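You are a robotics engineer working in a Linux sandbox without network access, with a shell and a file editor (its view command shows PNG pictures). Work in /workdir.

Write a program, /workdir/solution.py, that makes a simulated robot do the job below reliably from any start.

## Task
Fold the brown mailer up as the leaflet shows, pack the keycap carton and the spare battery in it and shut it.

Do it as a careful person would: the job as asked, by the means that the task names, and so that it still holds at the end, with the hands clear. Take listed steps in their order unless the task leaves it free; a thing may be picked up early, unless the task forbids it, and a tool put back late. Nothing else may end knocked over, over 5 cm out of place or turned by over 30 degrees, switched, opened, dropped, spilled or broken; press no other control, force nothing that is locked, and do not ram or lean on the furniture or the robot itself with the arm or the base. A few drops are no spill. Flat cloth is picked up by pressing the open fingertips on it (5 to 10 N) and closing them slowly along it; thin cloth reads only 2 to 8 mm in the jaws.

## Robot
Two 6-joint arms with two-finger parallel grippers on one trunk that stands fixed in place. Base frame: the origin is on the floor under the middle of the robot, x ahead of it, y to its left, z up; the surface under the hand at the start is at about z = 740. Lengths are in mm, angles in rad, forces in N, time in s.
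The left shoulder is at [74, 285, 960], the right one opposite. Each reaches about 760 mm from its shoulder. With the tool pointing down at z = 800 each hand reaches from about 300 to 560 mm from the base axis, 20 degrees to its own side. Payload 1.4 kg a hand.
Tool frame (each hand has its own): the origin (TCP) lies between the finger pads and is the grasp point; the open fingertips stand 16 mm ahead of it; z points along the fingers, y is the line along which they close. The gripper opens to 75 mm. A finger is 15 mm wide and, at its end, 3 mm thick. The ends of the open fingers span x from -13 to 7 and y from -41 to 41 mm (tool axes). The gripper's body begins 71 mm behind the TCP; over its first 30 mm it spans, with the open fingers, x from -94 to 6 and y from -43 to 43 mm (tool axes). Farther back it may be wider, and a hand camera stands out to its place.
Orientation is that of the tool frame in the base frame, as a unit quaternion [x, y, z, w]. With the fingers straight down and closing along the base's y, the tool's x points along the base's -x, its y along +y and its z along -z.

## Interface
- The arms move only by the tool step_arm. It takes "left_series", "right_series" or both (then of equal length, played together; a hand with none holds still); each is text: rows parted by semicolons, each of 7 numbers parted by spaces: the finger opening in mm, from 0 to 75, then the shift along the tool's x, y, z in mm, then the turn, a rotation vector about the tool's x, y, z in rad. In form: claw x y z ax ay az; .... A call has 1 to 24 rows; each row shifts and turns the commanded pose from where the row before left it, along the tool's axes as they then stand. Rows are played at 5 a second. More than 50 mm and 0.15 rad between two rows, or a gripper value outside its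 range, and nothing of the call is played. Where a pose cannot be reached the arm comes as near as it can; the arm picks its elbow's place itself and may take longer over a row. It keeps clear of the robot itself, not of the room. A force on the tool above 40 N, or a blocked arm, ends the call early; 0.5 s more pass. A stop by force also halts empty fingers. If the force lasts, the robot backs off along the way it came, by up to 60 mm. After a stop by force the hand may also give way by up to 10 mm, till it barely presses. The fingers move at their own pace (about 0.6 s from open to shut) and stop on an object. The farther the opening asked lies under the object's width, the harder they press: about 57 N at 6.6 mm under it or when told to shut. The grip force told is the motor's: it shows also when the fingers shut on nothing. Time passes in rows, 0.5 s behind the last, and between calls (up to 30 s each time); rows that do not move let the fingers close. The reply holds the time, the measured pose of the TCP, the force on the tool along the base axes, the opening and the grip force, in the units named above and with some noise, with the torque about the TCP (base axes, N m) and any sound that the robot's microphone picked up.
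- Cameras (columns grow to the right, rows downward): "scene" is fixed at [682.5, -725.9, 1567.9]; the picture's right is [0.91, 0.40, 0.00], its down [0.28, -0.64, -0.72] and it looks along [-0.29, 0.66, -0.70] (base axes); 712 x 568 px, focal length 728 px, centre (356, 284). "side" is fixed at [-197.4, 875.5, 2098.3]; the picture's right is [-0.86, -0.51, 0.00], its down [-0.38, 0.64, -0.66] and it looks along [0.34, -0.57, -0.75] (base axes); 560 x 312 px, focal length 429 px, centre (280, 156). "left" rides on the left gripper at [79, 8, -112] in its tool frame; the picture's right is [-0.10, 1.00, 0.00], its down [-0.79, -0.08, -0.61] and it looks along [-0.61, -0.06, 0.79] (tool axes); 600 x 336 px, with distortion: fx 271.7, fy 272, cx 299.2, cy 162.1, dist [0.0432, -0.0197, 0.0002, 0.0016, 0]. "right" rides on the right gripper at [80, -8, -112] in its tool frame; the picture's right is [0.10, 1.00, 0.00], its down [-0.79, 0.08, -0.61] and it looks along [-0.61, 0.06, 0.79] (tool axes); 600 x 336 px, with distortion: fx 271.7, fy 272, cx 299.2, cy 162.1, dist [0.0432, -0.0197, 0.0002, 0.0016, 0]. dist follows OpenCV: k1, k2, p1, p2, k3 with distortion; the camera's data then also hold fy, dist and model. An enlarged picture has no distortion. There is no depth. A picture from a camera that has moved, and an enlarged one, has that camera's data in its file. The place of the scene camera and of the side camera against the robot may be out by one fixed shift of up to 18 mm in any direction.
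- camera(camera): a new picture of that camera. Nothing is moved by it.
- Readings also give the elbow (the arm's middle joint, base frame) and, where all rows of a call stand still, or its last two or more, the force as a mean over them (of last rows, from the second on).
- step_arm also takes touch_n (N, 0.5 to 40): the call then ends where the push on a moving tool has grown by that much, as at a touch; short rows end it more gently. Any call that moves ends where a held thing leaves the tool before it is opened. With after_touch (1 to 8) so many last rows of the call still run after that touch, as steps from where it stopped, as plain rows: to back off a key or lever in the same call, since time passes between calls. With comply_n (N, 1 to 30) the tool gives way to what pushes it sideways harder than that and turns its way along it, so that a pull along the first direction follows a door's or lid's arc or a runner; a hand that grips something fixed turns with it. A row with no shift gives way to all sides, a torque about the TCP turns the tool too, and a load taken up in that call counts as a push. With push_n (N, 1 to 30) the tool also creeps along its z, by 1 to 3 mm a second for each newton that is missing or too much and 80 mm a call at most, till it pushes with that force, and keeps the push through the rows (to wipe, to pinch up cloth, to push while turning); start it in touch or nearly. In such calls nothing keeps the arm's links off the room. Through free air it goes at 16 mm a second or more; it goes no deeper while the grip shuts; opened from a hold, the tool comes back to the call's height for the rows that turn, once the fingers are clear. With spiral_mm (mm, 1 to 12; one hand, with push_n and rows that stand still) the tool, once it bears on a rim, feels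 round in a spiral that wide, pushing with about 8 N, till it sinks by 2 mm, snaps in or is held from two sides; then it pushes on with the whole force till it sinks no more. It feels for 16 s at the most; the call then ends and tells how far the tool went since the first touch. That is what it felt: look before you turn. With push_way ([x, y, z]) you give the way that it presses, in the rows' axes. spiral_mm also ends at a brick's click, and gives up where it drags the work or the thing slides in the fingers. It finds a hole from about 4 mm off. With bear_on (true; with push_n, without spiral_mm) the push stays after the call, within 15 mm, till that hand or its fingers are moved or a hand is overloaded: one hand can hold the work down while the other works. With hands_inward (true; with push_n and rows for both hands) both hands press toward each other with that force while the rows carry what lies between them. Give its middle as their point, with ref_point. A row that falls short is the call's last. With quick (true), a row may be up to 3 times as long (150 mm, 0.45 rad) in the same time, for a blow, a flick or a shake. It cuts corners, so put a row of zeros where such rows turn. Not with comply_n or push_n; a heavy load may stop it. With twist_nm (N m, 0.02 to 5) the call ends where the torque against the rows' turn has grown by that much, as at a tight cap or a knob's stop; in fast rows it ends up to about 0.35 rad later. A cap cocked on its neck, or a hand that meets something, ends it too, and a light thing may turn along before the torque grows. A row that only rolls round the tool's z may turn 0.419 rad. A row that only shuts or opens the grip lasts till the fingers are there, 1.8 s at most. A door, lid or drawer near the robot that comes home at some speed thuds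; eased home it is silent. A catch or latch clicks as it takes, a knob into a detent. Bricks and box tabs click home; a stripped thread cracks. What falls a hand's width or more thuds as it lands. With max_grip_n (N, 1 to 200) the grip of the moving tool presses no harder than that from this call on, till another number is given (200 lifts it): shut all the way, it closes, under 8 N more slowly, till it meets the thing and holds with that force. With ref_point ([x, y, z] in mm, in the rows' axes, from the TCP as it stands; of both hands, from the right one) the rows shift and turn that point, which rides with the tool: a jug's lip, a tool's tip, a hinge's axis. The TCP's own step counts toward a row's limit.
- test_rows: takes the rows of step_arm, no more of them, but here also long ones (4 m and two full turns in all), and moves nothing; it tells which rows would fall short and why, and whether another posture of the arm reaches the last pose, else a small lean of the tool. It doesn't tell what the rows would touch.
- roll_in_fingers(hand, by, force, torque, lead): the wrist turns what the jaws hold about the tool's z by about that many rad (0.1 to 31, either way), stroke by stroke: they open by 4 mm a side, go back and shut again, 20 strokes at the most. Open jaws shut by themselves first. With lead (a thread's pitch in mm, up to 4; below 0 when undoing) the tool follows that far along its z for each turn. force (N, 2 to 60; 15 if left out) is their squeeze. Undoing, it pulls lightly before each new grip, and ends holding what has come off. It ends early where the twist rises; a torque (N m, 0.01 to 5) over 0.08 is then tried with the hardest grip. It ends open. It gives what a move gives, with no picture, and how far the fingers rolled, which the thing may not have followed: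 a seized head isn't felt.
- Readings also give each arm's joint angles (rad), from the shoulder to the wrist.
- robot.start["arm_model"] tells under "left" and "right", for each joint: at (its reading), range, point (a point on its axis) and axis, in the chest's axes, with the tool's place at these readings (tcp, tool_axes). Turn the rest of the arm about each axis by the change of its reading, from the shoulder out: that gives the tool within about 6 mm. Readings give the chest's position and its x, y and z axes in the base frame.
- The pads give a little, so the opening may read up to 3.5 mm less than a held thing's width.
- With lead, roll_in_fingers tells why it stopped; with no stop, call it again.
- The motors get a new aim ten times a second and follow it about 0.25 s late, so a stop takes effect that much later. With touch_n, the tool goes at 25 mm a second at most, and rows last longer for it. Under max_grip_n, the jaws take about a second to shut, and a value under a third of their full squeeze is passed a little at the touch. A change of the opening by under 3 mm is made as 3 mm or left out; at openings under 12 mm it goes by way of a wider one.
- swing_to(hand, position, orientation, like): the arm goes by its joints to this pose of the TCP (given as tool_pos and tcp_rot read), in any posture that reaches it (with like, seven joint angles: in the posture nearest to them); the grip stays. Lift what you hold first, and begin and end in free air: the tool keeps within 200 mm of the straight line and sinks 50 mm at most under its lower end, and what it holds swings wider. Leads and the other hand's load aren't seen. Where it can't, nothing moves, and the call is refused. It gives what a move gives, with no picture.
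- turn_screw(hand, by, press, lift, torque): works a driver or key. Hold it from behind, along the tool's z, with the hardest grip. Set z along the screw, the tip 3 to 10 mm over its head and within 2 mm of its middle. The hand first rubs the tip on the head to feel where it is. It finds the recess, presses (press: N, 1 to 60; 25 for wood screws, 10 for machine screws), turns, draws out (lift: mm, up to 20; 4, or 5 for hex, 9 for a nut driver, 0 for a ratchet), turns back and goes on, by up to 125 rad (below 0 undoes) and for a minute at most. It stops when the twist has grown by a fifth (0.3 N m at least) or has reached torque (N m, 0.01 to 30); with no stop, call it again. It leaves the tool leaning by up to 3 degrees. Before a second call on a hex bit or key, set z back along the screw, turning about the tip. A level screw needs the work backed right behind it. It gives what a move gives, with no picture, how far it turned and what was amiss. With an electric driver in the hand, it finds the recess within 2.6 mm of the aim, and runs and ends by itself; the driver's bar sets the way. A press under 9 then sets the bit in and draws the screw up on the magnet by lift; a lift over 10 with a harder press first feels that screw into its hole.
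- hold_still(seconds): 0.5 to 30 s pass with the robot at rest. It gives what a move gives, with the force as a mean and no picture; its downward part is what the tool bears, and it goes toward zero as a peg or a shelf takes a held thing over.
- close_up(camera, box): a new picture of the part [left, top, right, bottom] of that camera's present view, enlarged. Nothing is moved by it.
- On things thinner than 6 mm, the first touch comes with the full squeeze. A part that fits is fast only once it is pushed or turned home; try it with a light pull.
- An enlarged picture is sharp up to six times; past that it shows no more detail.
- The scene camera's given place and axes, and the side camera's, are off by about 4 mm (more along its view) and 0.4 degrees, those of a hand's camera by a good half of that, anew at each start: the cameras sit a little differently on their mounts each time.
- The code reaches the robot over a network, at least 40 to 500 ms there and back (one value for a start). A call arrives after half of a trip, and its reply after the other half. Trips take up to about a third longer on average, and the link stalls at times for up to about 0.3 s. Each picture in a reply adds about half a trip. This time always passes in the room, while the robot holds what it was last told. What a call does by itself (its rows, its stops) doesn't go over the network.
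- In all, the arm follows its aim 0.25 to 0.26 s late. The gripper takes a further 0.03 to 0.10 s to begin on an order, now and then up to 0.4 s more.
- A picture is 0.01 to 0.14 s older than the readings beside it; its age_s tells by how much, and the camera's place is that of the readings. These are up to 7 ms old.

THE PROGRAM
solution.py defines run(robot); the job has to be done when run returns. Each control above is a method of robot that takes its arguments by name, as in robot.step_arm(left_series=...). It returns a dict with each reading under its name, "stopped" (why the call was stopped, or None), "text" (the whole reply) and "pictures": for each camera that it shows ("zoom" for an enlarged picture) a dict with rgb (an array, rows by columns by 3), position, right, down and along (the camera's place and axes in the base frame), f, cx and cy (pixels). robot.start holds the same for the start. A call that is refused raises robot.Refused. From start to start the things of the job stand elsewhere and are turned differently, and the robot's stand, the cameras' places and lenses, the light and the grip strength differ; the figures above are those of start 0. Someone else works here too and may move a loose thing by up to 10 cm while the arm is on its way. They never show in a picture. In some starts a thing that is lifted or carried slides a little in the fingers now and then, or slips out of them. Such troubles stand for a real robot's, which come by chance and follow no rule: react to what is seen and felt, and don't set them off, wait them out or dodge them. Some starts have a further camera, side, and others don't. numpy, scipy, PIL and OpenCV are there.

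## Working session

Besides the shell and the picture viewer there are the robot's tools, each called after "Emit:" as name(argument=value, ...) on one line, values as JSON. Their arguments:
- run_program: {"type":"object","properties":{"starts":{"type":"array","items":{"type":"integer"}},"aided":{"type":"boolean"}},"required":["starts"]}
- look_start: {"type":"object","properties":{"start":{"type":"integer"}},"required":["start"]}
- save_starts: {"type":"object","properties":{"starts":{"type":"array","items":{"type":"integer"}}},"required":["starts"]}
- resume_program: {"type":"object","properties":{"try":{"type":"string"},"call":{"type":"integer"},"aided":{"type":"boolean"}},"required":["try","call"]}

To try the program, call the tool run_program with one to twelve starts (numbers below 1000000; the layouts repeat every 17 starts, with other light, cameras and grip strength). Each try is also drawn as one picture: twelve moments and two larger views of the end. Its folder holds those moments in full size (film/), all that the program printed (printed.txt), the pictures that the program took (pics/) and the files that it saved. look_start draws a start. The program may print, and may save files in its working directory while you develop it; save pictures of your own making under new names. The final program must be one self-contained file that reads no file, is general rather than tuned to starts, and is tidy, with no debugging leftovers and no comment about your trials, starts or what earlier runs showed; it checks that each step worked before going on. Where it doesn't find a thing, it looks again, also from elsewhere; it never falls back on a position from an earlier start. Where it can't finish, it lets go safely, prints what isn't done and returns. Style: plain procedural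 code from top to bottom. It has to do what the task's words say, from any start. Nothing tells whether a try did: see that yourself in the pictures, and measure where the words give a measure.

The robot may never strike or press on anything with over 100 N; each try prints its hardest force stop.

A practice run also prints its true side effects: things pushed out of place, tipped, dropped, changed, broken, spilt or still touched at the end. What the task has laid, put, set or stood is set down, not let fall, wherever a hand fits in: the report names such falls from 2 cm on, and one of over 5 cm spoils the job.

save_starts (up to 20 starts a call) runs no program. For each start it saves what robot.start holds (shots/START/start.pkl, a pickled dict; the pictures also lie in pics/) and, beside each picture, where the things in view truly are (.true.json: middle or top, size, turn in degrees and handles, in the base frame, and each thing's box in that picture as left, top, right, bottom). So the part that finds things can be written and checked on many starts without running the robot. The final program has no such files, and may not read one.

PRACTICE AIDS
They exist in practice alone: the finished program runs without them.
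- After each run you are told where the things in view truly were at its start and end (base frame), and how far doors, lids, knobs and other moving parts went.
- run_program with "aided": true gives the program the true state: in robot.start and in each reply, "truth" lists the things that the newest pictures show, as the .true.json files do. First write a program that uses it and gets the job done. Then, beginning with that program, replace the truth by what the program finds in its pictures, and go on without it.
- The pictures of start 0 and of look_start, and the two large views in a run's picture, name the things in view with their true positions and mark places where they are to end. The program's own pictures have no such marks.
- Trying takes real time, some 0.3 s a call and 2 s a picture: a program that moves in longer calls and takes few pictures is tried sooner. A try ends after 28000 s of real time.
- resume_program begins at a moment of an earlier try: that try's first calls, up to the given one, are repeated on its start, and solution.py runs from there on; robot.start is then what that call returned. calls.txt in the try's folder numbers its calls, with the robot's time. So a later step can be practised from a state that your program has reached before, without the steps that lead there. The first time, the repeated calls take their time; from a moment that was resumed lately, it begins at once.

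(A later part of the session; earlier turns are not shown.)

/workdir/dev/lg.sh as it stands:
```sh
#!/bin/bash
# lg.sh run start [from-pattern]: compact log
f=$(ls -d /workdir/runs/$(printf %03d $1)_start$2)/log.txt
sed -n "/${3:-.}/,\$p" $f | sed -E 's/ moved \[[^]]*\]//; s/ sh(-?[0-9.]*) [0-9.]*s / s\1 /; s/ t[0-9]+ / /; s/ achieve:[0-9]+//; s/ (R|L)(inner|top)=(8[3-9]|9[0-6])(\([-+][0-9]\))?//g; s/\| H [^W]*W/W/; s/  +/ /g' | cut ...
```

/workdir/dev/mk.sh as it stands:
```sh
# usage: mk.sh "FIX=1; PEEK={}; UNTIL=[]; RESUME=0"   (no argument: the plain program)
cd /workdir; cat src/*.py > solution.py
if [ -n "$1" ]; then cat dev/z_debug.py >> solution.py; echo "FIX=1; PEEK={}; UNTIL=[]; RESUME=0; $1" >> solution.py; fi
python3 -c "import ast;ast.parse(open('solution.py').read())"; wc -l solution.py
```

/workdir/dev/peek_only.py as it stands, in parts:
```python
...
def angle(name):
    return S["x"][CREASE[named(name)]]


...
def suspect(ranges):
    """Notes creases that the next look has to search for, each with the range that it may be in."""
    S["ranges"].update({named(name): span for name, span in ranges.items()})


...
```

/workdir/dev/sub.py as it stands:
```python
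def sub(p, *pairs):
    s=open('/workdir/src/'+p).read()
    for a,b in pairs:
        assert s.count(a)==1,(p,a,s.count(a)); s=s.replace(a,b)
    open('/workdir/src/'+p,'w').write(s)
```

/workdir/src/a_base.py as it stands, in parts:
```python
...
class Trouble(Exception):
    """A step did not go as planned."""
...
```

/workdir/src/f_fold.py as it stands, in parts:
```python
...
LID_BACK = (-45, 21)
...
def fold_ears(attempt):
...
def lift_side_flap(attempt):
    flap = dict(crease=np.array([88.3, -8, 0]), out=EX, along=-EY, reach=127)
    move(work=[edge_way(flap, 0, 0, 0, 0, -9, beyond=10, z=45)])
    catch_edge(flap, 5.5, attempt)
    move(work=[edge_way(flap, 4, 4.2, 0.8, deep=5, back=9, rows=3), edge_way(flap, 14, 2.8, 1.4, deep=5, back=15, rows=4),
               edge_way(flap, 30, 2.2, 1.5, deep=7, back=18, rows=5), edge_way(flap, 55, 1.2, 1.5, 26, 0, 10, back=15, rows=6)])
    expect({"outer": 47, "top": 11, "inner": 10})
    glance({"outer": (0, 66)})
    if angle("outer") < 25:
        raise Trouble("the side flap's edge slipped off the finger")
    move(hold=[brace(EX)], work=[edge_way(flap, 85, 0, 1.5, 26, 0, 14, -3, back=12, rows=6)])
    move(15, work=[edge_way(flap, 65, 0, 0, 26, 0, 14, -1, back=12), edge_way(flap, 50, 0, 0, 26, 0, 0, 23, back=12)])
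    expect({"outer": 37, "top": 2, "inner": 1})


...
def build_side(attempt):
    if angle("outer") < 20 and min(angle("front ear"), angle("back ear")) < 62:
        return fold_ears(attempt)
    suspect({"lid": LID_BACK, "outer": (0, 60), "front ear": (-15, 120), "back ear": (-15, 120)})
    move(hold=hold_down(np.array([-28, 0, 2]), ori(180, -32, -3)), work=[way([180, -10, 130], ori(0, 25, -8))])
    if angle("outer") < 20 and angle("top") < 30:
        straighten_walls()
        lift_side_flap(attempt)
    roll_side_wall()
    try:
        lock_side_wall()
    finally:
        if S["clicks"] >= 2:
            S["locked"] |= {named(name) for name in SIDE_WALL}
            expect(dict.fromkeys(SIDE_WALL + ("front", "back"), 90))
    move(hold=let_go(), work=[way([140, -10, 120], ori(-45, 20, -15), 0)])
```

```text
truly, at the end (base frame, mm): brown mailer middle [375.0, 1.0, 741.0], turned -92.0 degrees; keycap carton middle [382.0, -14.0, 751.0], turned -93.0 degrees; brown mailer inside top [379.0, 1.0, 743.0], turned -92.0 degrees; spare battery middle [377.0, 55.0, 752.0], turned -2.0 degrees; brown mailer left wall top middle [378.0, 86.0, 802.0], turned to 90.7 degrees (shut 90.0, open 0.0); brown mailer right wall top middle [372.0, -84.0, 803.0], turned to 90.1 degrees (shut 90.0, open 0.0); brown mailer left lid wing middle [379.0, 78.0, 778.0], turned to 89.0 degrees (shut 90.0, open 0.0); brown mailer left front ear middle [348.0, 87.0, 771.0], turned to 89.5 degrees (shut 90.0, open 0.0); brown mailer right lid wing middle [373.0, -76.0, 778.0], turned to 91.4 degrees (shut 90.0, open 0.0); brown mailer left outer wall middle [378.0, 89.0, 772.0], turned to 89.5 degrees (shut 90.0, open 0.0); brown mailer right outer wall middle [372.0, -88.0, 772.0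], turned to 89.5 degrees (shut 90.0, open 0.0); brown mailer left inner wall middle [378.0, 82.0, 772.0], turned to 88.6 degrees (shut 90.0, open 0.0); brown mailer right front ear middle [342.0, -83.0, 771.0], turned to 89.5 degrees (shut 90.0, open 0.0); brown mailer right inner wall middle [372.0, -80.0, 773.0], turned to 89.3 degrees (shut 90.0, open 0.0); brown mailer right back ear middle [402.0, -85.0, 770.0], turned to 89.5 degrees (shut 90.0, open 0.0); brown mailer left back ear middle [408.0, 85.0, 770.0], turned to 89.5 degrees (shut 90.0, open 0.0)
truly, parts that move: brown mailer left front ear turns from 90 (shut) to 0 (open) degrees: -0 at the start, -23.9 to 159.8 on the way, 89.5 at the end; brown mailer left inner wall turns from 90 (shut) to 0 (open) degrees: -0 at the start, -0 to 100.3 on the way, 88.6 at the end; brown mailer left wall top turns from 90 (shut) to 0 (open) degrees: -0 at the start, -0.6 to 99 on the way, 90.7 at the end; brown mailer left outer wall turns from 90 (shut) to 0 (open) degrees: -0 at the start, -0.1 to 90.4 on the way, 89.5 at the end; brown mailer front wall turns from 90 (shut) to 0 (open) degrees: 0 at the start, -1.9 to 145 on the way, 89.3 at the end; brown mailer left back ear turns from 90 (shut) to 0 (open) degrees: 0 at the start, -29.2 to 151.7 on the way, 89.5 at the end; brown mailer back wall turns from 90 (shut) to 0 (open) degrees: -0 at the start, -0.1 to 147.3 on the way, 91.1 at the end; brown mailer left lid wing turns from 90 (shut) to 0 (open) degrees: 0 at the start, 0 to 155.8 on the way, 89 at the end

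start 132: the program ran to its end; ended at 699 s after 362 calls; force stops 0; side effects: none; picture: runs/120_start132/film.png
truly, at the start (base frame, mm): brown mailer middle [412.0, -75.0, 741.0], turned -77.0 degrees; keycap carton middle [502.0, -425.0, 748.0], turned 17.0 degrees; brown mailer inside top [416.0, -74.0, 743.0], turned -77.0 degrees; spare battery middle [402.0, 226.0, 749.0], turned 170.0 degrees; brown mailer left front ear middle [307.0, 12.0, 741.0], turned to -0.0 degrees (shut 90.0, open 0.0); brown mailer right front ear middle [356.0, -200.0, 741.0], turned to -0.0 degrees (shut 90.0, open 0.0); brown mailer right inner wall middle [454.0, -256.0, 741.0], turned to 0.0 degrees (shut 90.0, open 0.0); brown mailer left wall top middle [378.0, 74.0, 741.0], turned to 0.0 degrees (shut 90.0, open 0.0); brown mailer left outer wall middle [385.0, 41.0, 741.0], turned to -0.0 degrees (shut 90.0, open 0.0); brown mailer left inner wall middle [370.0, 106.0, 741.0], turned to 0.0 degrees (shut 90.0, open 0.0); brown mailer right wall top middle [447.0, -224.0, 741.0], turned to 0.0 degrees (shut 90.0, open 0.0); brown mailer right outer wall middle [439.0, -191.0, 741.0], turned to -0.0 degrees (shut 90.0, open 0.0); brown mailer front wall middle [330.0, -94.0, 741.0], turned to 0.0 degrees (shut 90.0, open 0.0); brown mailer left back ear middle [469.0, 50.0, 741.0], turned to 0.0 degrees (shut 90.0, open 0.0); brown mailer right back ear middle [518.0, -162.0, 741.0], turned to 0.0 degrees (shut 90.0, open 0.0); brown mailer back wall middle [495.0, -56.0, 741.0], turned to -0.0 degrees (shut 90.0, open 0.0)
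truly, at the end (base frame, mm): brown mailer middle [377.0, 7.0, 741.0], turned -95.0 degrees; keycap carton middle [383.0, -11.0, 751.0], turned 85.0 degrees; brown mailer inside top [381.0, 7.0, 743.0], turned -95.0 degrees; spare battery middle [383.0, 59.0, 752.0], turned 178.0 degrees; brown mailer right wall top middle [370.0, -78.0, 803.0], turned to 90.1 degrees (shut 90.0, open 0.0); brown mailer left wall top middle [384.0, 92.0, 803.0], turned to 89.3 degrees (shut 90.0, open 0.0); brown mailer right lid wing middle [372.0, -70.0, 778.0], turned to 90.8 degrees (shut 90.0, open 0.0); brown mailer left lid wing middle [385.0, 84.0, 778.0], turned to 89.4 degrees (shut 90.0, open 0.0); brown mailer right outer wall middle [370.0, -81.0, 772.0], turned to 89.5 degrees (shut 90.0, open 0.0); brown mailer left front ear middle [354.0, 94.0, 771.0], turned to 89.5 degrees (shut 90.0, open 0.0); brown mailer right inner wall middle [371.0, -74.0, 773.0], turned to 89.3 degrees (shut 90.0, open 0.0); brown mailer left outer wall middle [385.0, 95.0, 772.0], turned to 89.5 degrees (shut 90.0, open 0.0); brown mailer right front ear middle [340.0, -75.0, 771.0], turned to 89.5 degrees (shut 90.0, open 0.0); brown mailer left inner wall middle [384.0, 88.0, 773.0], turned to 90.0 degrees (shut 90.0, open 0.0); brown mailer right back ear middle [400.0, -80.0, 770.0], turned to 89.5 degrees (shut 90.0, open 0.0); brown mailer left back ear middle [414.0, 89.0, 770.0], turned to 89.5 degrees (shut 90.0, open 0.0)
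truly, parts that move: brown mailer left front ear turns from 90 (shut) to 0 (open) degrees: -0 at the start, -26.5 to 162.6 on the way, 89.5 at the end; brown mailer right front ear turns from 90 (shut) to 0 (open) degrees: -0 at the start, -26.5 to 164.6 on the way, 89.5 at the end; brown mailer right inner wall turns from 90 (shut) to 0 (open) degrees: 0 at the start, 0 to 110.4 on the way, 89.3 at the end; brown mailer left wall top turns from 90 (shut) to 0 (open) degrees: 0 at the start, -0.3 to 99 on the way, 89.3 at the end; brown mailer left outer wall turns from 90 (shut) to 0 (open) degrees: -0 at the start, -0 to 90.4 on the way, 89.5 at the end; brown mailer left inner wall turns from 90 (shut) to 0 (open) degrees: 0 at the start, 0 to 111.3 on the way, 90 at the end; brown mailer right wall top turns from 90 (shut) to 0 (open) degrees: 0 at the start, -0.2 to 96.2 on the way, 90.1 at the end; brown mailer right outer wall turns from 90 (shut) to 0 (open) degrees: -0 at the start, -0 to 90.1 on the way, 89.5 at the end

start 133: the program ran to its end; ended at 740 s after 408 calls; force stops 0; side effects: none; picture: runs/120_start133/film.png
truly, at the start (base frame, mm): brown mailer middle [399.0, -141.0, 741.0], turned -43.0 degrees; keycap carton middle [491.0, -503.0, 748.0], turned -152.0 degrees; brown mailer inside top [402.0, -138.0, 743.0], turned -43.0 degrees; spare battery middle [358.0, 290.0, 749.0], turned 21.0 degrees; brown mailer front wall middle [342.0, -203.0, 741.0], turned to 0.0 degrees (shut 90.0, open 0.0); brown mailer right front ear middle [423.0, -275.0, 741.0], turned to -0.0 degrees (shut 90.0, open 0.0); brown mailer right outer wall middle [487.0, -221.0, 741.0], turned to -0.0 degrees (shut 90.0,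 open 0.0); brown mailer left front ear middle [263.0, -128.0, 741.0], turned to -0.0 degrees (shut 90.0, open 0.0); brown mailer right wall top middle [512.0, -244.0, 741.0], turned to 0.0 degrees (shut 90.0, open 0.0); brown mailer right inner wall middle [537.0, -266.0, 741.0], turned to 0.0 degrees (shut 90.0, open 0.0); brown mailer left outer wall middle [312.0, -60.0, 741.0], turned to -0.0 degrees (shut 90.0, open 0.0); brown mailer back wall middle [457.0, -78.0, 741.0], turned to -0.0 degrees (shut 90.0, open 0.0); brown mailer right back ear middle [536.0, -153.0, 741.0], turned to 0.0 degrees (shut 90.0, open 0.0); brown mailer left wall top middle [287.0, -37.0, 741.0], turned to 0.0 degrees (shut 90.0, open 0.0); brown mailer left back ear middle [375.0, -6.0, 741.0], turned to 0.0 degrees (shut 90.0, open 0.0); brown mailer left inner wall middle [262.0, -15.0, 741.0], turned to 0.0 degrees (shut 90.0, open 0.0)
truly, at the end (base frame, mm): brown mailer middle [373.0, 0.0, 741.0], turned -95.0 degrees; keycap carton middle [378.0, -27.0, 751.0], turned -96.0 degrees; brown mailer inside top [377.0, 0.0, 743.0], turned -95.0 degrees; spare battery middle [375.0, 50.0, 752.0], turned 0.0 degrees; brown mailer left wall top middle [380.0, 85.0, 802.0], turned to 91.4 degrees (shut 90.0, open 0.0); brown mailer right wall top middle [365.0, -85.0, 803.0], turned to 89.6 degrees (shut 90.0, open 0.0); brown mailer left lid wing middle [381.0, 77.0, 778.0], turned to 89.0 degrees (shut 90.0, open 0.0); brown mailer right lid wing middle [367.0, -76.0, 778.0], turned to 90.5 degrees (shut 90.0, open 0.0); brown mailer left front ear middle [350.0, 88.0, 771.0], turned to 89.5 degrees (shut 90.0, open 0.0); brown mailer left outer wall middle [381.0, 89.0,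 772.0], turned to 89.5 degrees (shut 90.0, open 0.0); brown mailer right outer wall middle [365.0, -88.0, 772.0], turned to 89.5 degrees (shut 90.0, open 0.0); brown mailer left inner wall middle [380.0, 81.0, 772.0], turned to 88.0 degrees (shut 90.0, open 0.0); brown mailer right inner wall middle [365.0, -81.0, 773.0], turned to 89.7 degrees (shut 90.0, open 0.0); brown mailer right front ear middle [335.0, -82.0, 771.0], turned to 89.5 degrees (shut 90.0, open 0.0); brown mailer right back ear middle [395.0, -87.0, 770.0], turned to 89.5 degrees (shut 90.0, open 0.0); brown mailer left back ear middle [410.0, 82.0, 770.0], turned to 89.5 degrees (shut 90.0, open 0.0)
truly, parts that move: brown mailer front wall turns from 90 (shut) to 0 (open) degrees: 0 at the start, 0 to 146 on the way, 89.4 at the end; brown mailer right front ear turns from 90 (shut) to 0 (open) degrees: -0 at the start, -26.8 to 161.7 on the way, 89.5 at the end; brown mailer right outer wall turns from 90 (shut) to 0 (open) degrees: -0 at the start, -0 to 90.5 on the way, 89.5 at the end; brown mailer left front ear turns from 90 (shut) to 0 (open) degrees: -0 at the start, -26.8 to 162.1 on the way, 89.5 at the end; brown mailer right wall top turns from 90 (shut) to 0 (open) degrees: 0 at the start, -0.2 to 92.5 on the way, 89.6 at the end; brown mailer right inner wall turns from 90 (shut) to 0 (open) degrees: 0 at the start, 0 to 111 on the way, 89.7 at the end; brown mailer left outer wall turns from 90 (shut) to 0 (open) degrees: -0 at the start, -0.1 to 90.4 on the way, 89.5 at the end; brown mailer back wall turns from 90 (shut) to 0 (open) degrees: -0 at the start, -0 to 145.9 on the way, 91.1 at the end

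start 134: the program ran to its end; ended at 772 s after 425 calls; force stops 0; side effects: none; picture: runs/120_start134/film.png
truly, at the start (base frame, mm): brown mailer middle [270.0, -117.0, 741.0], turned -57.0 degrees; keycap carton middle [330.0, -410.0, 748.0], turned 11.0 degrees; brown mailer inside top [273.0, -115.0, 743.0], turned -57.0 degrees; spare battery middle [424.0, 203.0, 749.0], turned -20.0 degrees; brown mailer left back ear middle [281.0, 19.0, 741.0], turned to 0.0 degrees (shut 90.0, open 0.0); brown mailer left outer wall middle [206.0, -17.0, 741.0], turned to -0.0 degrees (shut 90.0, open 0.0); brown mailer left wall top middle [188.0, 12.0, 741.0], turned to 0.0 degrees (shut 90.0, open 0.0); brown mailer left lid wing middle [358.0, 57.0, 741.0], turned to 0.0 degrees (shut 90.0, open 0.0); brown mailer right inner wall middle [370.0, -274.0, 741.0], turned to 0.0 degrees (shut 90.0, open 0.0); brown mailer left inner wall middle [170.0, 40.0, 741.0], turned to 0.0 degrees (shut 90.0, open 0.0); brown mailer right wall top middle [352.0, -246.0, 741.0], turned to 0.0 degrees (shut 90.0, open 0.0); brown mailer back wall middle [341.0, -71.0, 741.0], turned to -0.0 degrees (shut 90.0, open 0.0); brown mailer right front ear middle [259.0, -253.0, 741.0], turned to -0.0 degrees (shut 90.0, open 0.0); brown mailer right outer wall middle [334.0, -217.0, 741.0], turned to -0.0 degrees (shut 90.0, open 0.0); brown mailer lid middle [411.0, -27.0, 741.0], turned to -0.0 degrees (shut 90.0, open 0.0); brown mailer left front ear middle [141.0, -70.0, 741.0], turned to -0.0 degrees (shut 90.0, open 0.0)
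truly, at the end (base frame, mm): brown mailer middle [354.0, 10.0, 741.0], turned -96.0 degrees; keycap carton middle [359.0, -9.0, 751.0], turned 84.0 degrees; brown mailer inside top [358.0, 10.0, 743.0], turned -96.0 degrees; spare battery middle [361.0, 64.0, 752.0], turned -3.0 degrees; brown mailer right wall top middle [345.0, -74.0, 803.0], turned to 89.4 degrees (shut 90.0, open 0.0); brown mailer left wall top middle [363.0, 95.0, 803.0], turned to 90.1 degrees (shut 90.0, open 0.0); brown mailer right lid wing middle [347.0, -66.0, 778.0], turned to 89.9 degrees (shut 90.0, open 0.0); brown mailer right outer wall middle [345.0, -78.0, 772.0], turned to 89.5 degrees (shut 90.0, open 0.0); brown mailer left lid wing middle [363.0, 87.0, 778.0], turned to 89.2 degrees (shut 90.0, open 0.0); brown mailer right inner wall middle [346.0, -70.0, 773.0], turned to 89.9 degrees (shut 90.0, open 0.0); brown mailer right front ear middle [315.0, -71.0, 771.0], turned to 89.5 degrees (shut 90.0, open 0.0); brown mailer left outer wall middle [363.0, 99.0, 772.0], turned to 89.5 degrees (shut 90.0, open 0.0); brown mailer left front ear middle [332.0, 98.0, 771.0], turned to 89.5 degrees (shut 90.0, open 0.0); brown mailer left inner wall middle [362.0, 91.0, 773.0], turned to 89.2 degrees (shut 90.0, open 0.0); brown mailer right back ear middle [375.0, -77.0, 770.0], turned to 89.5 degrees (shut 90.0, open 0.0); brown mailer left back ear middle [392.0, 92.0, 770.0], turned to 89.5 degrees (shut 90.0, open 0.0)
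truly, parts that move: brown mailer left back ear turns from 90 (shut) to 0 (open) degrees: 0 at the start, -26.3 to 153.1 on the way, 89.5 at the end; brown mailer left outer wall turns from 90 (shut) to 0 (open) degrees: -0 at the start, -0.1 to 90.3 on the way, 89.5 at the end; brown mailer left wall top turns from 90 (shut) to 0 (open) degrees: 0 at the start, -0.3 to 99 on the way, 90.1 at the end; brown mailer left lid wing turns from 90 (shut) to 0 (open) degrees: 0 at the start, 0 to 156.6 on the way, 89.2 at the end; brown mailer right inner wall turns from 90 (shut) to 0 (open) degrees: 0 at the start, 0 to 110.9 on the way, 89.9 at the end; brown mailer left inner wall turns from 90 (shut) to 0 (open) degrees: 0 at the start, 0 to 107.2 on the way, 89.2 at the end; brown mailer right wall top turns from 90 (shut) to 0 (open) degrees: 0 at the start, -0.2 to 94.2 on the way, 89.4 at the end; brown mailer back wall turns from 90 (shut) to 0 (open) degrees: -0 at the start, -0 to 145.9 on the way, 91.1 at the end

start 135: the program ran to its end; ended at 783 s after 393 calls; force stops 0; side effects: none; picture: runs/120_start135/film.png
truly, at the start (base frame, mm): brown mailer middle [351.0, -102.0, 741.0], turned -50.0 degrees; keycap carton middle [431.0, -441.0, 748.0], turned -159.0 degrees; brown mailer inside top [354.0, -99.0, 743.0], turned -50.0 degrees; spare battery middle [260.0, 241.0, 749.0], turned -159.0 degrees; brown mailer right front ear middle [357.0, -238.0, 741.0], turned to -0.0 degrees (shut 90.0, open 0.0); brown mailer left inner wall middle [231.0, 41.0, 741.0], turned to 0.0 degrees (shut 90.0, open 0.0); brown mailer left wall top middle [253.0, 15.0, 741.0], turned to 0.0 degrees (shut 90.0, open 0.0); brown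 mailer front wall middle [287.0, -156.0, 741.0], turned to 0.0 degrees (shut 90.0, open 0.0); brown mailer left outer wall middle [274.0, -11.0, 741.0], turned to -0.0 degrees (shut 90.0, open 0.0); brown mailer left back ear middle [345.0, 35.0, 741.0], turned to 0.0 degrees (shut 90.0, open 0.0); brown mailer right outer wall middle [428.0, -193.0, 741.0], turned to -0.0 degrees (shut 90.0, open 0.0); brown mailer right wall top middle [449.0, -219.0, 741.0], turned to 0.0 degrees (shut 90.0, open 0.0); brown mailer left front ear middle [218.0, -72.0, 741.0], turned to -0.0 degrees (shut 90.0, open 0.0); brown mailer left lid wing middle [416.0, 82.0, 741.0], turned to 0.0 degrees (shut 90.0, open 0.0); brown mailer right inner wall middle [471.0, -244.0, 741.0], turned to 0.0 degrees (shut 90.0, open 0.0); brown mailer back wall middle [416.0, -47.0, 741.0], turned to -0.0 degrees (shut 90.0, open 0.0)
truly, at the end (base frame, mm): brown mailer middle [368.0, 8.0, 741.0], turned -96.0 degrees; keycap carton middle [372.0, -8.0, 751.0], turned -97.0 degrees; brown mailer inside top [372.0, 7.0, 743.0], turned -96.0 degrees; spare battery middle [375.0, 61.0, 752.0], turned 175.0 degrees; brown mailer right wall top middle [360.0, -77.0, 803.0], turned to 89.4 degrees (shut 90.0, open 0.0); brown mailer left wall top middle [377.0, 93.0, 802.0], turned to 92.7 degrees (shut 90.0, open 0.0); brown mailer left lid wing middle [377.0, 85.0, 778.0], turned to 89.3 degrees (shut 90.0, open 0.0); brown mailer right lid wing middle [362.0, -69.0, 778.0], turned to 90.0 degrees (shut 90.0, open 0.0); brown mailer right outer wall middle [360.0, -80.0, 772.0], turned to 89.5 degrees (shut 90.0, open 0.0); brown mailer left front ear middle [346.0, 96.0, 771.0], turned to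 89.5 degrees (shut 90.0, open 0.0); brown mailer left outer wall middle [377.0, 96.0, 772.0], turned to 89.6 degrees (shut 90.0, open 0.0); brown mailer right inner wall middle [360.0, -73.0, 773.0], turned to 89.9 degrees (shut 90.0, open 0.0); brown mailer left inner wall middle [376.0, 89.0, 772.0], turned to 86.6 degrees (shut 90.0, open 0.0); brown mailer right front ear middle [329.0, -74.0, 771.0], turned to 89.5 degrees (shut 90.0, open 0.0); brown mailer right back ear middle [389.0, -80.0, 770.0], turned to 89.5 degrees (shut 90.0, open 0.0); brown mailer left back ear middle [406.0, 90.0, 770.0], turned to 89.5 degrees (shut 90.0, open 0.0)
truly, parts that move: brown mailer right front ear turns from 90 (shut) to 0 (open) degrees: -0 at the start, -27.5 to 160.5 on the way, 89.5 at the end; brown mailer left inner wall turns from 90 (shut) to 0 (open) degrees: 0 at the start, 0 to 111.6 on the way, 86.6 at the end; brown mailer left wall top turns from 90 (shut) to 0 (open) degrees: 0 at the start, -0.2 to 98.7 on the way, 92.7 at the end; brown mailer front wall turns from 90 (shut) to 0 (open) degrees: 0 at the start, 0 to 146.3 on the way, 89.4 at the end; brown mailer left outer wall turns from 90 (shut) to 0 (open) degrees: -0 at the start, -0.1 to 90 on the way, 89.6 at the end; brown mailer left back ear turns from 90 (shut) to 0 (open) degrees: 0 at the start, -28.1 to 155.1 on the way, 89.5 at the end; brown mailer right outer wall turns from 90 (shut) to 0 (open) degrees: -0 at the start, -0 to 90.5 on the way, 89.5 at the end; brown mailer right wall top turns from 90 (shut) to 0 (open) degrees: 0 at the start, -0.2 to 92.3 on the way, 89.4 at the end

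start 136: the program ran to its end; ended at 653 s after 360 calls; force stops 0; side effects: none; picture: runs/120_start136/film.png
truly, at the start (base frame, mm): brown mailer middle [357.0, -96.0, 741.0], turned -88.0 degrees; keycap carton middle [335.0, -398.0, 748.0], turned -5.0 degrees; brown mailer inside top [361.0, -96.0, 743.0], turned -88.0 degrees; spare battery middle [322.0, 237.0, 749.0], turned -27.0 degrees; brown mailer left front ear middle [271.0, 10.0, 741.0], turned to -0.0 degrees (shut 90.0, open 0.0); brown mailer right inner wall middle [362.0, -282.0, 741.0], turned to 0.0 degrees (shut 90.0, open 0.0); brown mailer right wall top middle [361.0, -249.0, 741.0], turned to 0.0 degrees (shut 90.0, open 0.0); brown mailer right outer wall middle [360.0, -215.0, 741.0], turned to -0.0 degrees (shut 90.0, open 0.0); brown mailer left wall top middle [353.0, 56.0, 741.0], turned to 0.0 degrees (shut 90.0, open 0.0); brown mailer right front ear middle [277.0, -207.0, 741.0], turned to -0.0 degrees (shut 90.0, open 0.0); brown mailer left outer wall middle [354.0, 23.0, 741.0], turned to -0.0 degrees (shut 90.0, open 0.0); brown mailer left inner wall middle [352.0, 90.0, 741.0], turned to 0.0 degrees (shut 90.0, open 0.0); brown mailer front wall middle [273.0, -99.0, 741.0], turned to 0.0 degrees (shut 90.0, open 0.0); brown mailer right back ear middle [443.0, -203.0, 741.0], turned to 0.0 degrees (shut 90.0, open 0.0); brown mailer left back ear middle [437.0, 15.0, 741.0], turned to 0.0 degrees (shut 90.0, open 0.0); brown mailer back wall middle [442.0, -94.0, 741.0], turned to -0.0 degrees (shut 90.0, open 0.0)
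truly, at the end (base frame, mm): brown mailer middle [376.0, -1.0, 741.0], turned -92.0 degrees; brown mailer inside top [380.0, -1.0, 743.0], turned -92.0 degrees; spare battery middle [377.0, 50.0, 752.0], turned 1.0 degrees; brown mailer right wall top middle [373.0, -86.0, 803.0], turned to 89.3 degrees (shut 90.0, open 0.0); brown mailer left wall top middle [379.0, 84.0, 803.0], turned to 89.8 degrees (shut 90.0, open 0.0); brown mailer right lid wing middle [374.0, -78.0, 778.0], turned to 90.1 degrees (shut 90.0, open 0.0); brown mailer left lid wing middle [380.0, 76.0, 778.0], turned to 90.7 degrees (shut 90.0, open 0.0); brown mailer right outer wall middle [373.0, -89.0, 772.0], turned to 89.5 degrees (shut 90.0, open 0.0); brown mailer left front ear middle [348.0, 85.0, 771.0], turned to 89.5 degrees (shut 90.0, open 0.0); brown mailer left outer wall middle [379.0, 88.0, 772.0], turned to 89.5 degrees (shut 90.0, open 0.0); brown mailer right front ear middle [342.0, -85.0, 771.0], turned to 89.5 degrees (shut 90.0, open 0.0); brown mailer right inner wall middle [373.0, -82.0, 773.0], turned to 90.1 degrees (shut 90.0, open 0.0); brown mailer left inner wall middle [379.0, 80.0, 773.0], turned to 89.6 degrees (shut 90.0, open 0.0); brown mailer left back ear middle [409.0, 83.0, 770.0], turned to 89.5 degrees (shut 90.0, open 0.0); brown mailer lid middle [376.0, -1.0, 800.0], turned to 91.5 degrees (shut 90.0, open 0.0); brown mailer front wall middle [322.0, 1.0, 772.0], turned to 89.4 degrees (shut 90.0, open 0.0)
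truly, parts that move: brown mailer left front ear turns from 90 (shut) to 0 (open) degrees: -0 at the start, -27.9 to 165.8 on the way, 89.5 at the end; brown mailer right inner wall turns from 90 (shut) to 0 (open) degrees: 0 at the start, 0 to 110.6 on the way, 90.1 at the end; brown mailer right wall top turns from 90 (shut) to 0 (open) degrees: 0 at the start, -0.2 to 94.6 on the way, 89.3 at the end; brown mailer right outer wall turns from 90 (shut) to 0 (open) degrees: -0 at the start, -0 to 90.4 on the way, 89.5 at the end; brown mailer left wall top turns from 90 (shut) to 0 (open) degrees: 0 at the start, -0.3 to 98.9 on the way, 89.8 at the end; brown mailer right front ear turns from 90 (shut) to 0 (open) degrees: -0 at the start, -27.9 to 159.2 on the way, 89.5 at the end; brown mailer left outer wall turns from 90 (shut) to 0 (open) degrees: -0 at the start, -0 to 90.4 on the way, 89.5 at the end; brown mailer left inner wall turns from 90 (shut) to 0 (open) degrees: 0 at the start, 0 to 107.8 on the way, 89.6 at the end

start 137: the program ran to its end; ended at 741 s after 402 calls; force stops 0; side effects: none; picture: runs/120_start137/film.png
truly, at the start (base frame, mm): brown mailer middle [420.0, -156.0, 741.0], turned -156.0 degrees; keycap carton middle [379.0, -470.0, 748.0], turned -143.0 degrees; brown mailer inside top [422.0, -160.0, 743.0], turned -156.0 degrees; spare battery middle [287.0, 200.0, 749.0], turned -117.0 degrees; brown mailer right front ear middle [287.0, -125.0, 741.0], turned to -0.0 degrees (shut 90.0, open 0.0); brown mailer front wall middle [385.0, -80.0, 741.0], turned to 0.0 degrees (shut 90.0, open 0.0); brown mailer right inner wall middle [250.0, -233.0, 741.0], turned to 0.0 degrees (shut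 90.0, open 0.0); brown mailer right wall top middle [280.0, -219.0, 741.0], turned to 0.0 degrees (shut 90.0, open 0.0); brown mailer right back ear middle [355.0, -277.0, 741.0], turned to 0.0 degrees (shut 90.0, open 0.0); brown mailer right outer wall middle [311.0, -205.0, 741.0], turned to -0.0 degrees (shut 90.0, open 0.0); brown mailer right lid wing middle [398.0, -350.0, 741.0], turned to 0.0 degrees (shut 90.0, open 0.0); brown mailer left front ear middle [485.0, -36.0, 741.0], turned to -0.0 degrees (shut 90.0, open 0.0); brown mailer back wall middle [455.0, -234.0, 741.0], turned to -0.0 degrees (shut 90.0, open 0.0); brown mailer lid middle [488.0, -309.0, 741.0], turned to -0.0 degrees (shut 90.0, open 0.0); brown mailer left outer wall middle [528.0, -108.0, 741.0], turned to -0.0 degrees (shut 90.0, open 0.0); brown mailer left wall top middle [559.0, -94.0, 741.0], turned to 0.0 degrees (shut 90.0, open 0.0)
truly, at the end (base frame, mm): brown mailer middle [371.0, 2.0, 741.0], turned -95.0 degrees; keycap carton middle [379.0, -20.0, 751.0], turned -96.0 degrees; brown mailer inside top [375.0, 1.0, 743.0], turned -95.0 degrees; spare battery middle [379.0, 52.0, 752.0], turned 176.0 degrees; brown mailer left wall top middle [379.0, 86.0, 803.0], turned to 89.8 degrees (shut 90.0, open 0.0); brown mailer right wall top middle [363.0, -83.0, 803.0], turned to 89.1 degrees (shut 90.0, open 0.0); brown mailer left lid wing middle [379.0, 77.0, 778.0], turned to 92.2 degrees (shut 90.0, open 0.0); brown mailer right lid wing middle [365.0, -76.0, 778.0], turned to 89.0 degrees (shut 90.0, open 0.0); brown mailer left outer wall middle [379.0, 90.0, 772.0], turned to 89.5 degrees (shut 90.0, open 0.0); brown mailer left front ear middle [348.0, 89.0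, 771.0], turned to 89.5 degrees (shut 90.0, open 0.0); brown mailer right outer wall middle [363.0, -87.0, 772.0], turned to 89.5 degrees (shut 90.0, open 0.0); brown mailer left inner wall middle [378.0, 83.0, 773.0], turned to 89.6 degrees (shut 90.0, open 0.0); brown mailer right inner wall middle [363.0, -80.0, 773.0], turned to 90.3 degrees (shut 90.0, open 0.0); brown mailer right front ear middle [332.0, -80.0, 771.0], turned to 89.5 degrees (shut 90.0, open 0.0); brown mailer right back ear middle [392.0, -86.0, 770.0], turned to 89.5 degrees (shut 90.0, open 0.0); brown mailer left back ear middle [408.0, 84.0, 770.0], turned to 89.5 degrees (shut 90.0, open 0.0)
truly, parts that move: brown mailer right front ear turns from 90 (shut) to 0 (open) degrees: -0 at the start, -23.6 to 162.6 on the way, 89.5 at the end; brown mailer front wall turns from 90 (shut) to 0 (open) degrees: 0 at the start, -0.3 to 144.9 on the way, 89.2 at the end; brown mailer right inner wall turns from 90 (shut) to 0 (open) degrees: 0 at the start, 0 to 111.9 on the way, 90.3 at the end; brown mailer right wall top turns from 90 (shut) to 0 (open) degrees: 0 at the start, -0.2 to 92.5 on the way, 89.1 at the end; brown mailer right back ear turns from 90 (shut) to 0 (open) degrees: 0 at the start, -25.6 to 162.1 on the way, 89.5 at the end; brown mailer right outer wall turns from 90 (shut) to 0 (open) degrees: -0 at the start, -0 to 90.6 on the way, 89.5 at the end; brown mailer right lid wing turns from 90 (shut) to 0 (open) degrees: 0 at the start, -0.1 to 160.4 on the way, 89 at the end; brown mailer left front ear turns from 90 (shut) to 0 (open) degrees: -0 at the start, -23.6 to 169.5 on the way, 89.5 at the end
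```

```bash
cd /workdir && python3 -W ignore dev/an.py 120; W=170 dev/lg.sh 120 129 "" | cut -c1-230 | tail -60
```

```text
start126 OK sh0.53 | [54] sliding the mailer: stopped in row 21 (right hand): the force on the tool passed its limit
start127 OK sh0.60 | 
start128 OK sh0.61 | [30] sliding the mailer: stopped in row 18 (right hand): the force on the tool passed its limit | [30] sliding the mailer: stopped in row 16 (right hand): the force on the tool passed its limit | [266] moving the carton: the carton is not in the fingers | carton pack #266 x2
start129 FAIL sh0.49 lid=-20(-4) | #161 the right forearm leant on something, up to 10 N | #162 the right forearm leant on something, up to 10 N | look20 achieve [2.4, -1.1, -0.0] Router=23(-14) Rfe=93(-94) Rtop=61(-15) Rinner=1(+44) | look21 slide_mailer [1.4, -0.9, -0.4] Router=18(-8) Rfe=73(-74) Rtop=60(-16) Rinner=1(+42) | look22 achieve [2.8, 1.1, -1.0] Rtop=66(-23) Rinner=0(+41) | look23 slide_mailer [2.3, -0.7, -0.3] Rtop=66(-25) Rinner=0(+40) | look24 slide_mailer [2.2, -0.3, -0.5] Rtop=66(-26) Rinner=0(+38) | [219] the mailer does not show as expected: looking again | [219] Stopped: the mailer does not show as expected. Not done: the side walls, packing, shutting | lock the side wall R #219 x2
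start130 OK sh0.54 | [71] fold the back wall: the lid's edge slipped off the finger | back wall R #71 x2 | [219] moving the battery: the battery is not in the fingers | battery pack #219 x3
start131 OK sh0.26 | [30] sliding the mailer: stopped in row 11 (right hand): the force on the tool passed its limit | look16 lift_side_flap [-0.1, 0.3, -0.1] Router=38(+19)
start132 OK sh0.33 | 
start133 OK sh0.72 | [267] moving the carton: a finger came down on the carton | carton pack #267 x2 | lid's wing R #318 x2
start134 OK sh0.63 | look13 achieve [9.3, -0.1, 0.7]  | ears R #143 x2 | [261] moving the battery: the battery is not in the fingers | battery pack #261 x2
start135 OK sh0.66 | battery pack #228 x2
start136 OK sh0.76 | 
start137 OK sh0.40 | lid's wing L #324 x2
== survey #0 t0
 box [515.2 129.2 13.3] off [-4.8 0.2 0.3] joints [ 0.1 -0.1 -0.3 -0. -0.5 0.8] [-0.1 -0.2 -0.2 -0.2 -1. -0.8] items [172. 440. 55.] [554. -88.7 154. ]
== handle battery put_aside #27 t37
== handle carton put_aside #27 t37
 item0 #30 locate:1414 carton [551.3 -86. 154. ] clar 0.86 err [-1.9 2.8 -0.3] z 8 tilt 0 
 item1 #45 locate:1414 carton [ 610. -190.7 0. ] clar 0.87 err [-0.2 1.1 -0.3] z 8 tilt 0 
 look2 #50 handle:1486 s0.71 box [515 129 13] err [ 0.2 0.3 -0. ] 
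 look3 #53 make_room:1780 s0.71 box [515 130 13] err [0.2 0.3 0. ] 
== slide_mailer 17 #53 t71
 look4 #64 slide_mailer:1013 s0.69 box [473 48 13] err [ 0.6 -0.6 -0.5] TILT 1 
 look5 #76 slide_mailer:1013 s0.74 box [444 41 -17] err [ 1.2 -0.2 -0.6] 
 look6 #88 slide_mailer:1013 s0.72 box [421 58 -45] err [ 0.3 -0.2 0.1] 
 look7 #99 slide_mailer:1013 s0.70 box [405 76 -59] err [ 1. 0.2 -0.6] 
 look8 #110 slide_mailer:1013 s0.71 box [397 93 -80] err [ 0.6 -1.1 -0.2] 
 look9 #121 slide_mailer:1013 s0.73 box [330 84 -87] err [0.1 0.8 0.1] 
 look10 #129 slide_mailer:1013 s0.78 box [336 64 -86] err [ 1. 0.4 -0.2] 
== achieve fold the front wall L #129 t189
 look11 #139 raise_front:1118 s0.62 box [336 65 -88] err [-1.7 0.3 0.1] front=55 F 0 5 17 / 2 -5 -1 W 63 -87 48 (-2.3 6.6 -3.3) g62 lag 8 2 -1
 look12 #148 s0.74 box [339 65 -88] err [ 1. 0.1 -0.7] Lfe=-12 front=87 Rfe=-12 
== achieve fold the back wall L #148 t236
 look13 #156 raise_back:1168 s0.78 box [336 63 -87] err [ 0.2 -1.2 -0.4] back=5(-2) front=74(+10) F -0 1 18 / 2 -10 -0 W 110 214 41 (0.1 0.4 -0.3) g62 lag 2 1 -2
 #159 the right forearm leant on something, up to 4 N
 #161 the right forearm leant on something, up to 10 N
 #162 the right forearm leant on something, up to 10 N
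 look14 #166 s0.68 box [340 66 -88] err [ 1.1 0.9 -0.7] lid=-20(-2) Lbe=-11(-2) Rbe=-11(-2) 
== slide_mailer 6 #166 t293
 look15 #177 slide_mailer:1013 s0.74 box [376 78 -92] err [ 0.8 -0.2 -0.1] lid=-20(-2) 
 look16 #187 slide_mailer:1013 s0.74 box [384 80 -90] err [ 0.9 0.9 -0.7] 
== achieve fold the ears R #187 t325
 look17 #203 s0.66 box [384 80 -90] err [ 1. 0.6 -0.6] Rbe=92 Rfe=93 
== achieve fold the ears L #203 t366
 look18 #219 s0.66 box [384 80 -90] err [ 1.1 -0.6 -0.5] Lbe=92 Lfe=94 
== achieve lock the side wall R #219 t408
 look19 #233 lift_side_flap:1244 s0.59 box [384 79 -90] err [ 1.3 -0.7 -0.6] back=83(+2) front=87(-2) Router=51 Rtop=9 Rinner=8 F -3 1 16 / 3 -1 -2 W 153 -8 107 (-1.0 1.4
 #239 stopped in row 8 (right hand): the held thing left the tool; the commanded pose is now the measured one
 anchored [-2. 2. -2.] [ 2. 6. -1.] -> [0. 2. 0.] [-1. 0. -0.]
 look20 #256 s0.58 box [397 91 -87] err [ 2.4 -1.1 -0. ] lid=-20(-2) Rbe=92(+2) Router=23(-14) Rfe=93(-94) Rtop=61(-15) Rinner=1(+44) 
 look21 #265 slide_mailer:1013 s0.49 box [386 77 -89] err [ 1.4 -0.9 -0.4] Router=18(-8) Rfe=73(-74) Rtop=60(-16) Rinner=1(+42) 
 look22 #277 s0.49 box [403 87 -78] err [ 2.8 1.1 -1. ] lid=-20(-4) Rbe=92 Router=16(-4) Rfe=86 Rtop=66(-23) Rinner=0(+41) 
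 look23 #288 slide_mailer:1013 s0.66 box [385 73 -85] err [ 2.3 -0.7 -0.3] Router=16(-6) Rfe=73 Rtop=66(-25) Rinner=0(+40) 
 look24 #296 slide_mailer:1013 s0.65 box [385 77 -89] err [ 2.2 -0.3 -0.5] Router=16(-5) Rtop=66(-26) Rinner=0(+38) 
 #305 stopped in row 6 (right hand): the held thing left the tool; the commanded pose is now the measured one
 anchored [-33. -43. 3.] [50. 35. 10.] -> [-32. -42. 5.] [51. 36. 12.]
the mailer does not show as expected: looking again
Stopped: the mailer does not show as expected. Not done: the side walls, packing, shutting the lid.
 peek25 #329 end box [190 -99] +92 TILT 42 lid=-23 Lbe=73 back=80 Rbe=90 Lfe=91 front=80 Router=90 Rfe=90 Rtop=53 Rinner=120 F -1 -1 -1 / -2 2 0 W 175 -20 219 (-0.7 -0.1 
done calls 329 real 1268
```

View /workdir/runs/120_start129/film.png

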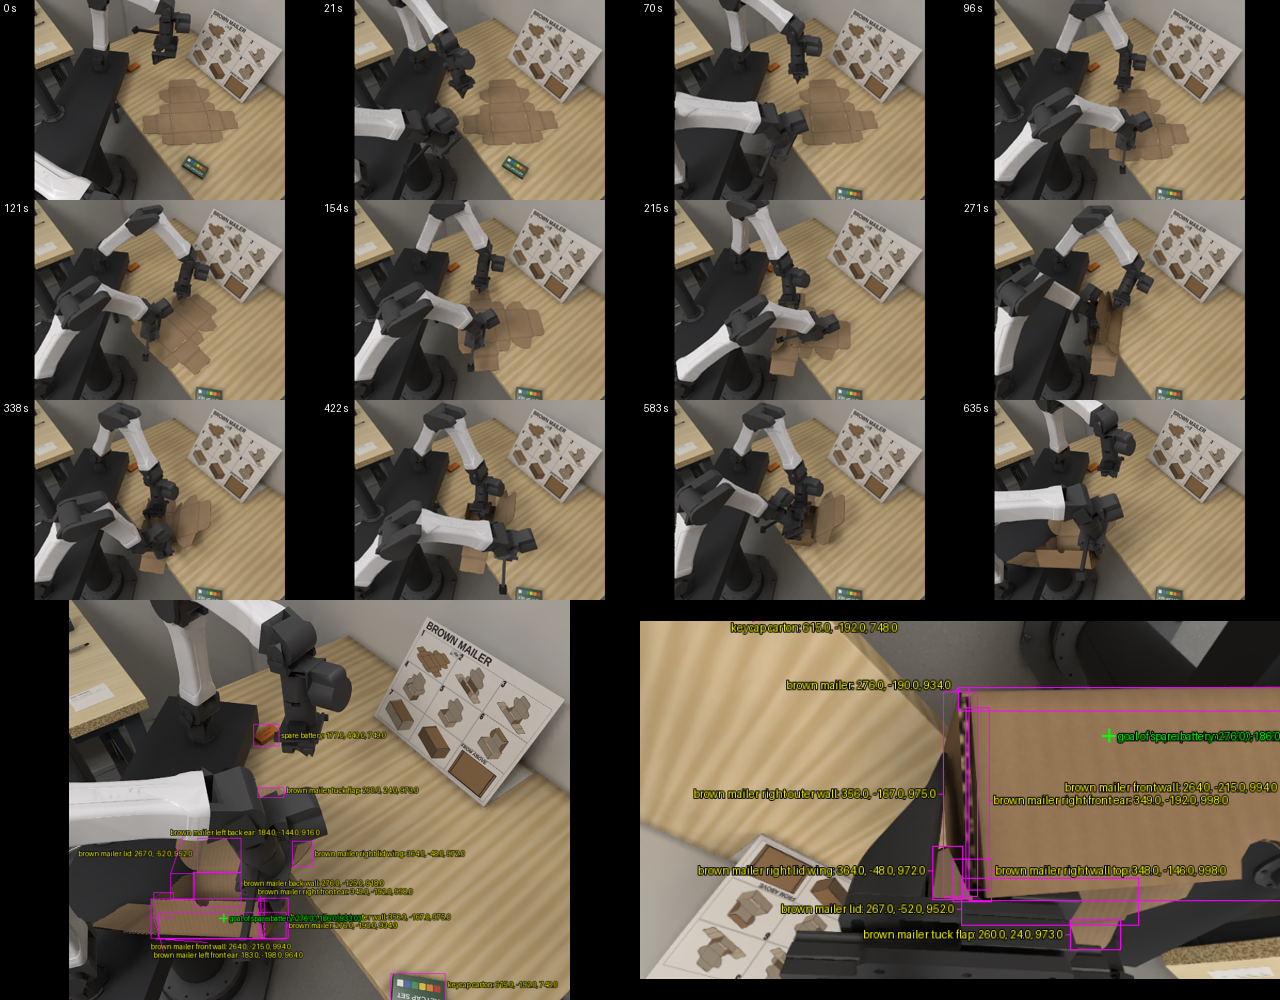

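```bash
cd /workdir && sed -n '232,256p;297,322p' runs/120_start129/calls.txt | cut -c1-200; grep -n "" runs/120_start129/log.txt | sed -n '34,50p' | cut -c1-260
```

```text
232 446.2 s step_arm
233 446.3 s camera
234 448.4 s step_arm
235 450.5 s step_arm
236 452.9 s step_arm
237 455.9 s step_arm
238 458.6 s step_arm
239 461.3 s step_arm
240 463.5 s step_arm
241 465.5 s step_arm
242 466.9 s step_arm
243 468.5 s step_arm
244 470.3 s step_arm
245 472.1 s step_arm
246 473.9 s step_arm
247 475.7 s step_arm
248 478.1 s step_arm
249 481.1 s step_arm
250 483.3 s step_arm
251 484.9 s step_arm
252 485.8 s swing_to
253 486.6 s swing_to
254 486.7 s camera
255 486.9 s camera
256 487.0 s close_up
297 569.5 s step_arm
298 574.2 s step_arm
299 577.0 s step_arm
300 579.5 s step_arm
301 581.6 s step_arm
302 583.0 s step_arm
303 584.6 s step_arm
304 586.4 s step_arm
305 588.6 s step_arm
306 590.6 s step_arm
307 592.4 s step_arm
308 594.2 s step_arm
309 596.6 s step_arm
310 599.6 s step_arm
311 602.9 s step_arm
312 604.6 s step_arm
313 605.4 s swing_to
314 606.2 s swing_to
315 606.3 s camera
316 606.5 s camera
317 606.6 s close_up
318 616.1 s step_arm
319 616.2 s camera
320 616.4 s camera
321 616.5 s camera
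322 619.1 s camera
34: look19 #233 t446 lift_side_flap:1244 sh0.59 0.2s box [384  79 -90] moved [0 0 0] err [ 1.3 -0.7 -0.6] back=83(+2) front=87(-2) Router=51 Rtop=9 Rinner=8 F -3 1 16 / 3 -1 -2 | H -22 5 8 (3 1 -20) W 153 -8 107 (-1.0 1.4 -1.6) g62 lag -8 -0 3
35:   #239 stopped in row 8 (right hand): the held thing left the tool; the commanded pose is now the measured one
36:   anchored [-2.  2. -2.] [ 2.  6. -1.] -> [0. 2. 0.] [-1.  0. -0.]
37: look20 #256 t487 achieve:1766 sh0.58 3.5s box [397  91 -87] moved [12 12  4] err [ 2.4 -1.1 -0. ] lid=-20(-2) Rbe=92(+2) Router=23(-14) Rfe=93(-94) Rtop=61(-15) Rinner=1(+44) 
38: look21 #265 t501 slide_mailer:1013 sh0.49 1.2s box [386  77 -89] moved [-2 -3  1] err [ 1.4 -0.9 -0.4] Router=18(-8) Rfe=73(-74) Rtop=60(-16) Rinner=1(+42) 
39: look22 #277 t536 achieve:1766 sh0.49 2.6s box [403  87 -78] moved [17 10 11] err [ 2.8  1.1 -1. ] lid=-20(-4) Rbe=92 Router=16(-4) Rfe=86 Rtop=66(-23) Rinner=0(+41) 
40: look23 #288 t553 slide_mailer:1013 sh0.66 1.3s box [385  73 -85] moved [-3 -7  5] err [ 2.3 -0.7 -0.3] Router=16(-6) Rfe=73 Rtop=66(-25) Rinner=0(+40) 
41: look24 #296 t565 slide_mailer:1013 sh0.65 1.2s box [385  77 -89] moved [-3 -3  1] err [ 2.2 -0.3 -0.5] Router=16(-5) Rtop=66(-26) Rinner=0(+38) 
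42:   #305 stopped in row 6 (right hand): the held thing left the tool; the commanded pose is now the measured one
43:   anchored [-33. -43.   3.] [50. 35. 10.] -> [-32. -42.   5.] [51. 36. 12.]
44:the mailer does not show as expected: looking again
45:Stopped: the mailer does not show as expected. Not done: the side walls, packing, shutting the lid.
46:  peek25 #329 end box [190 -99] +92 TILT 42 lid=-23 Lbe=73 back=80 Rbe=90 Lfe=91 front=80 Router=90 Rfe=90 Rtop=53 Rinner=120 F -1 -1 -1 / -2 2 0 | H -169 -21 223 (0 0 -1) W 175 -20 219 (-0.7 -0.1 -0.3) g15 lag 2 -0 -1
47:done t635 calls 329 real 1268
```

```bash
cd /workdir && python3 - <<'E'
exec(open('dev/sub.py').read())
sub('f_fold.py',
('''    if angle("outer") < 20 and min(angle("front ear"), angle("back ear")) < 62:
        return fold_ears(attempt)
    suspect({"lid": LID_BACK, "outer": (0, 60), "front ear": (-15, 120), "back ear": (-15, 120)})
''','''    flat = angle("outer") < 20 and angle("top") < 30
    if flat and min(angle("front ear"), angle("back ear")) < 62:
        return fold_ears(attempt)
    suspect({"lid": LID_BACK, "outer": (0, 60)})
'''),
('''    if angle("outer") < 20 and angle("top") < 30:
        straighten''','''    if flat:
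        straighten'''),
('''    if angle("outer") < 25:
        raise Trouble("the side flap's edge slipped off the finger")''','''    if angle("outer") < 25:
        suspect({"front ear": (-15, 120), "back ear": (-15, 120)})
        raise Trouble("the side flap has not come up")'''))
E
bash dev/mk.sh 'FIX=0; PEEK=dict(roll_side_wall=("work","hold","scene"),lock_side_wall=("work",)); UNTIL=["lock the side wall L"]; RESUME=120'
```

```text
1962 solution.py
```

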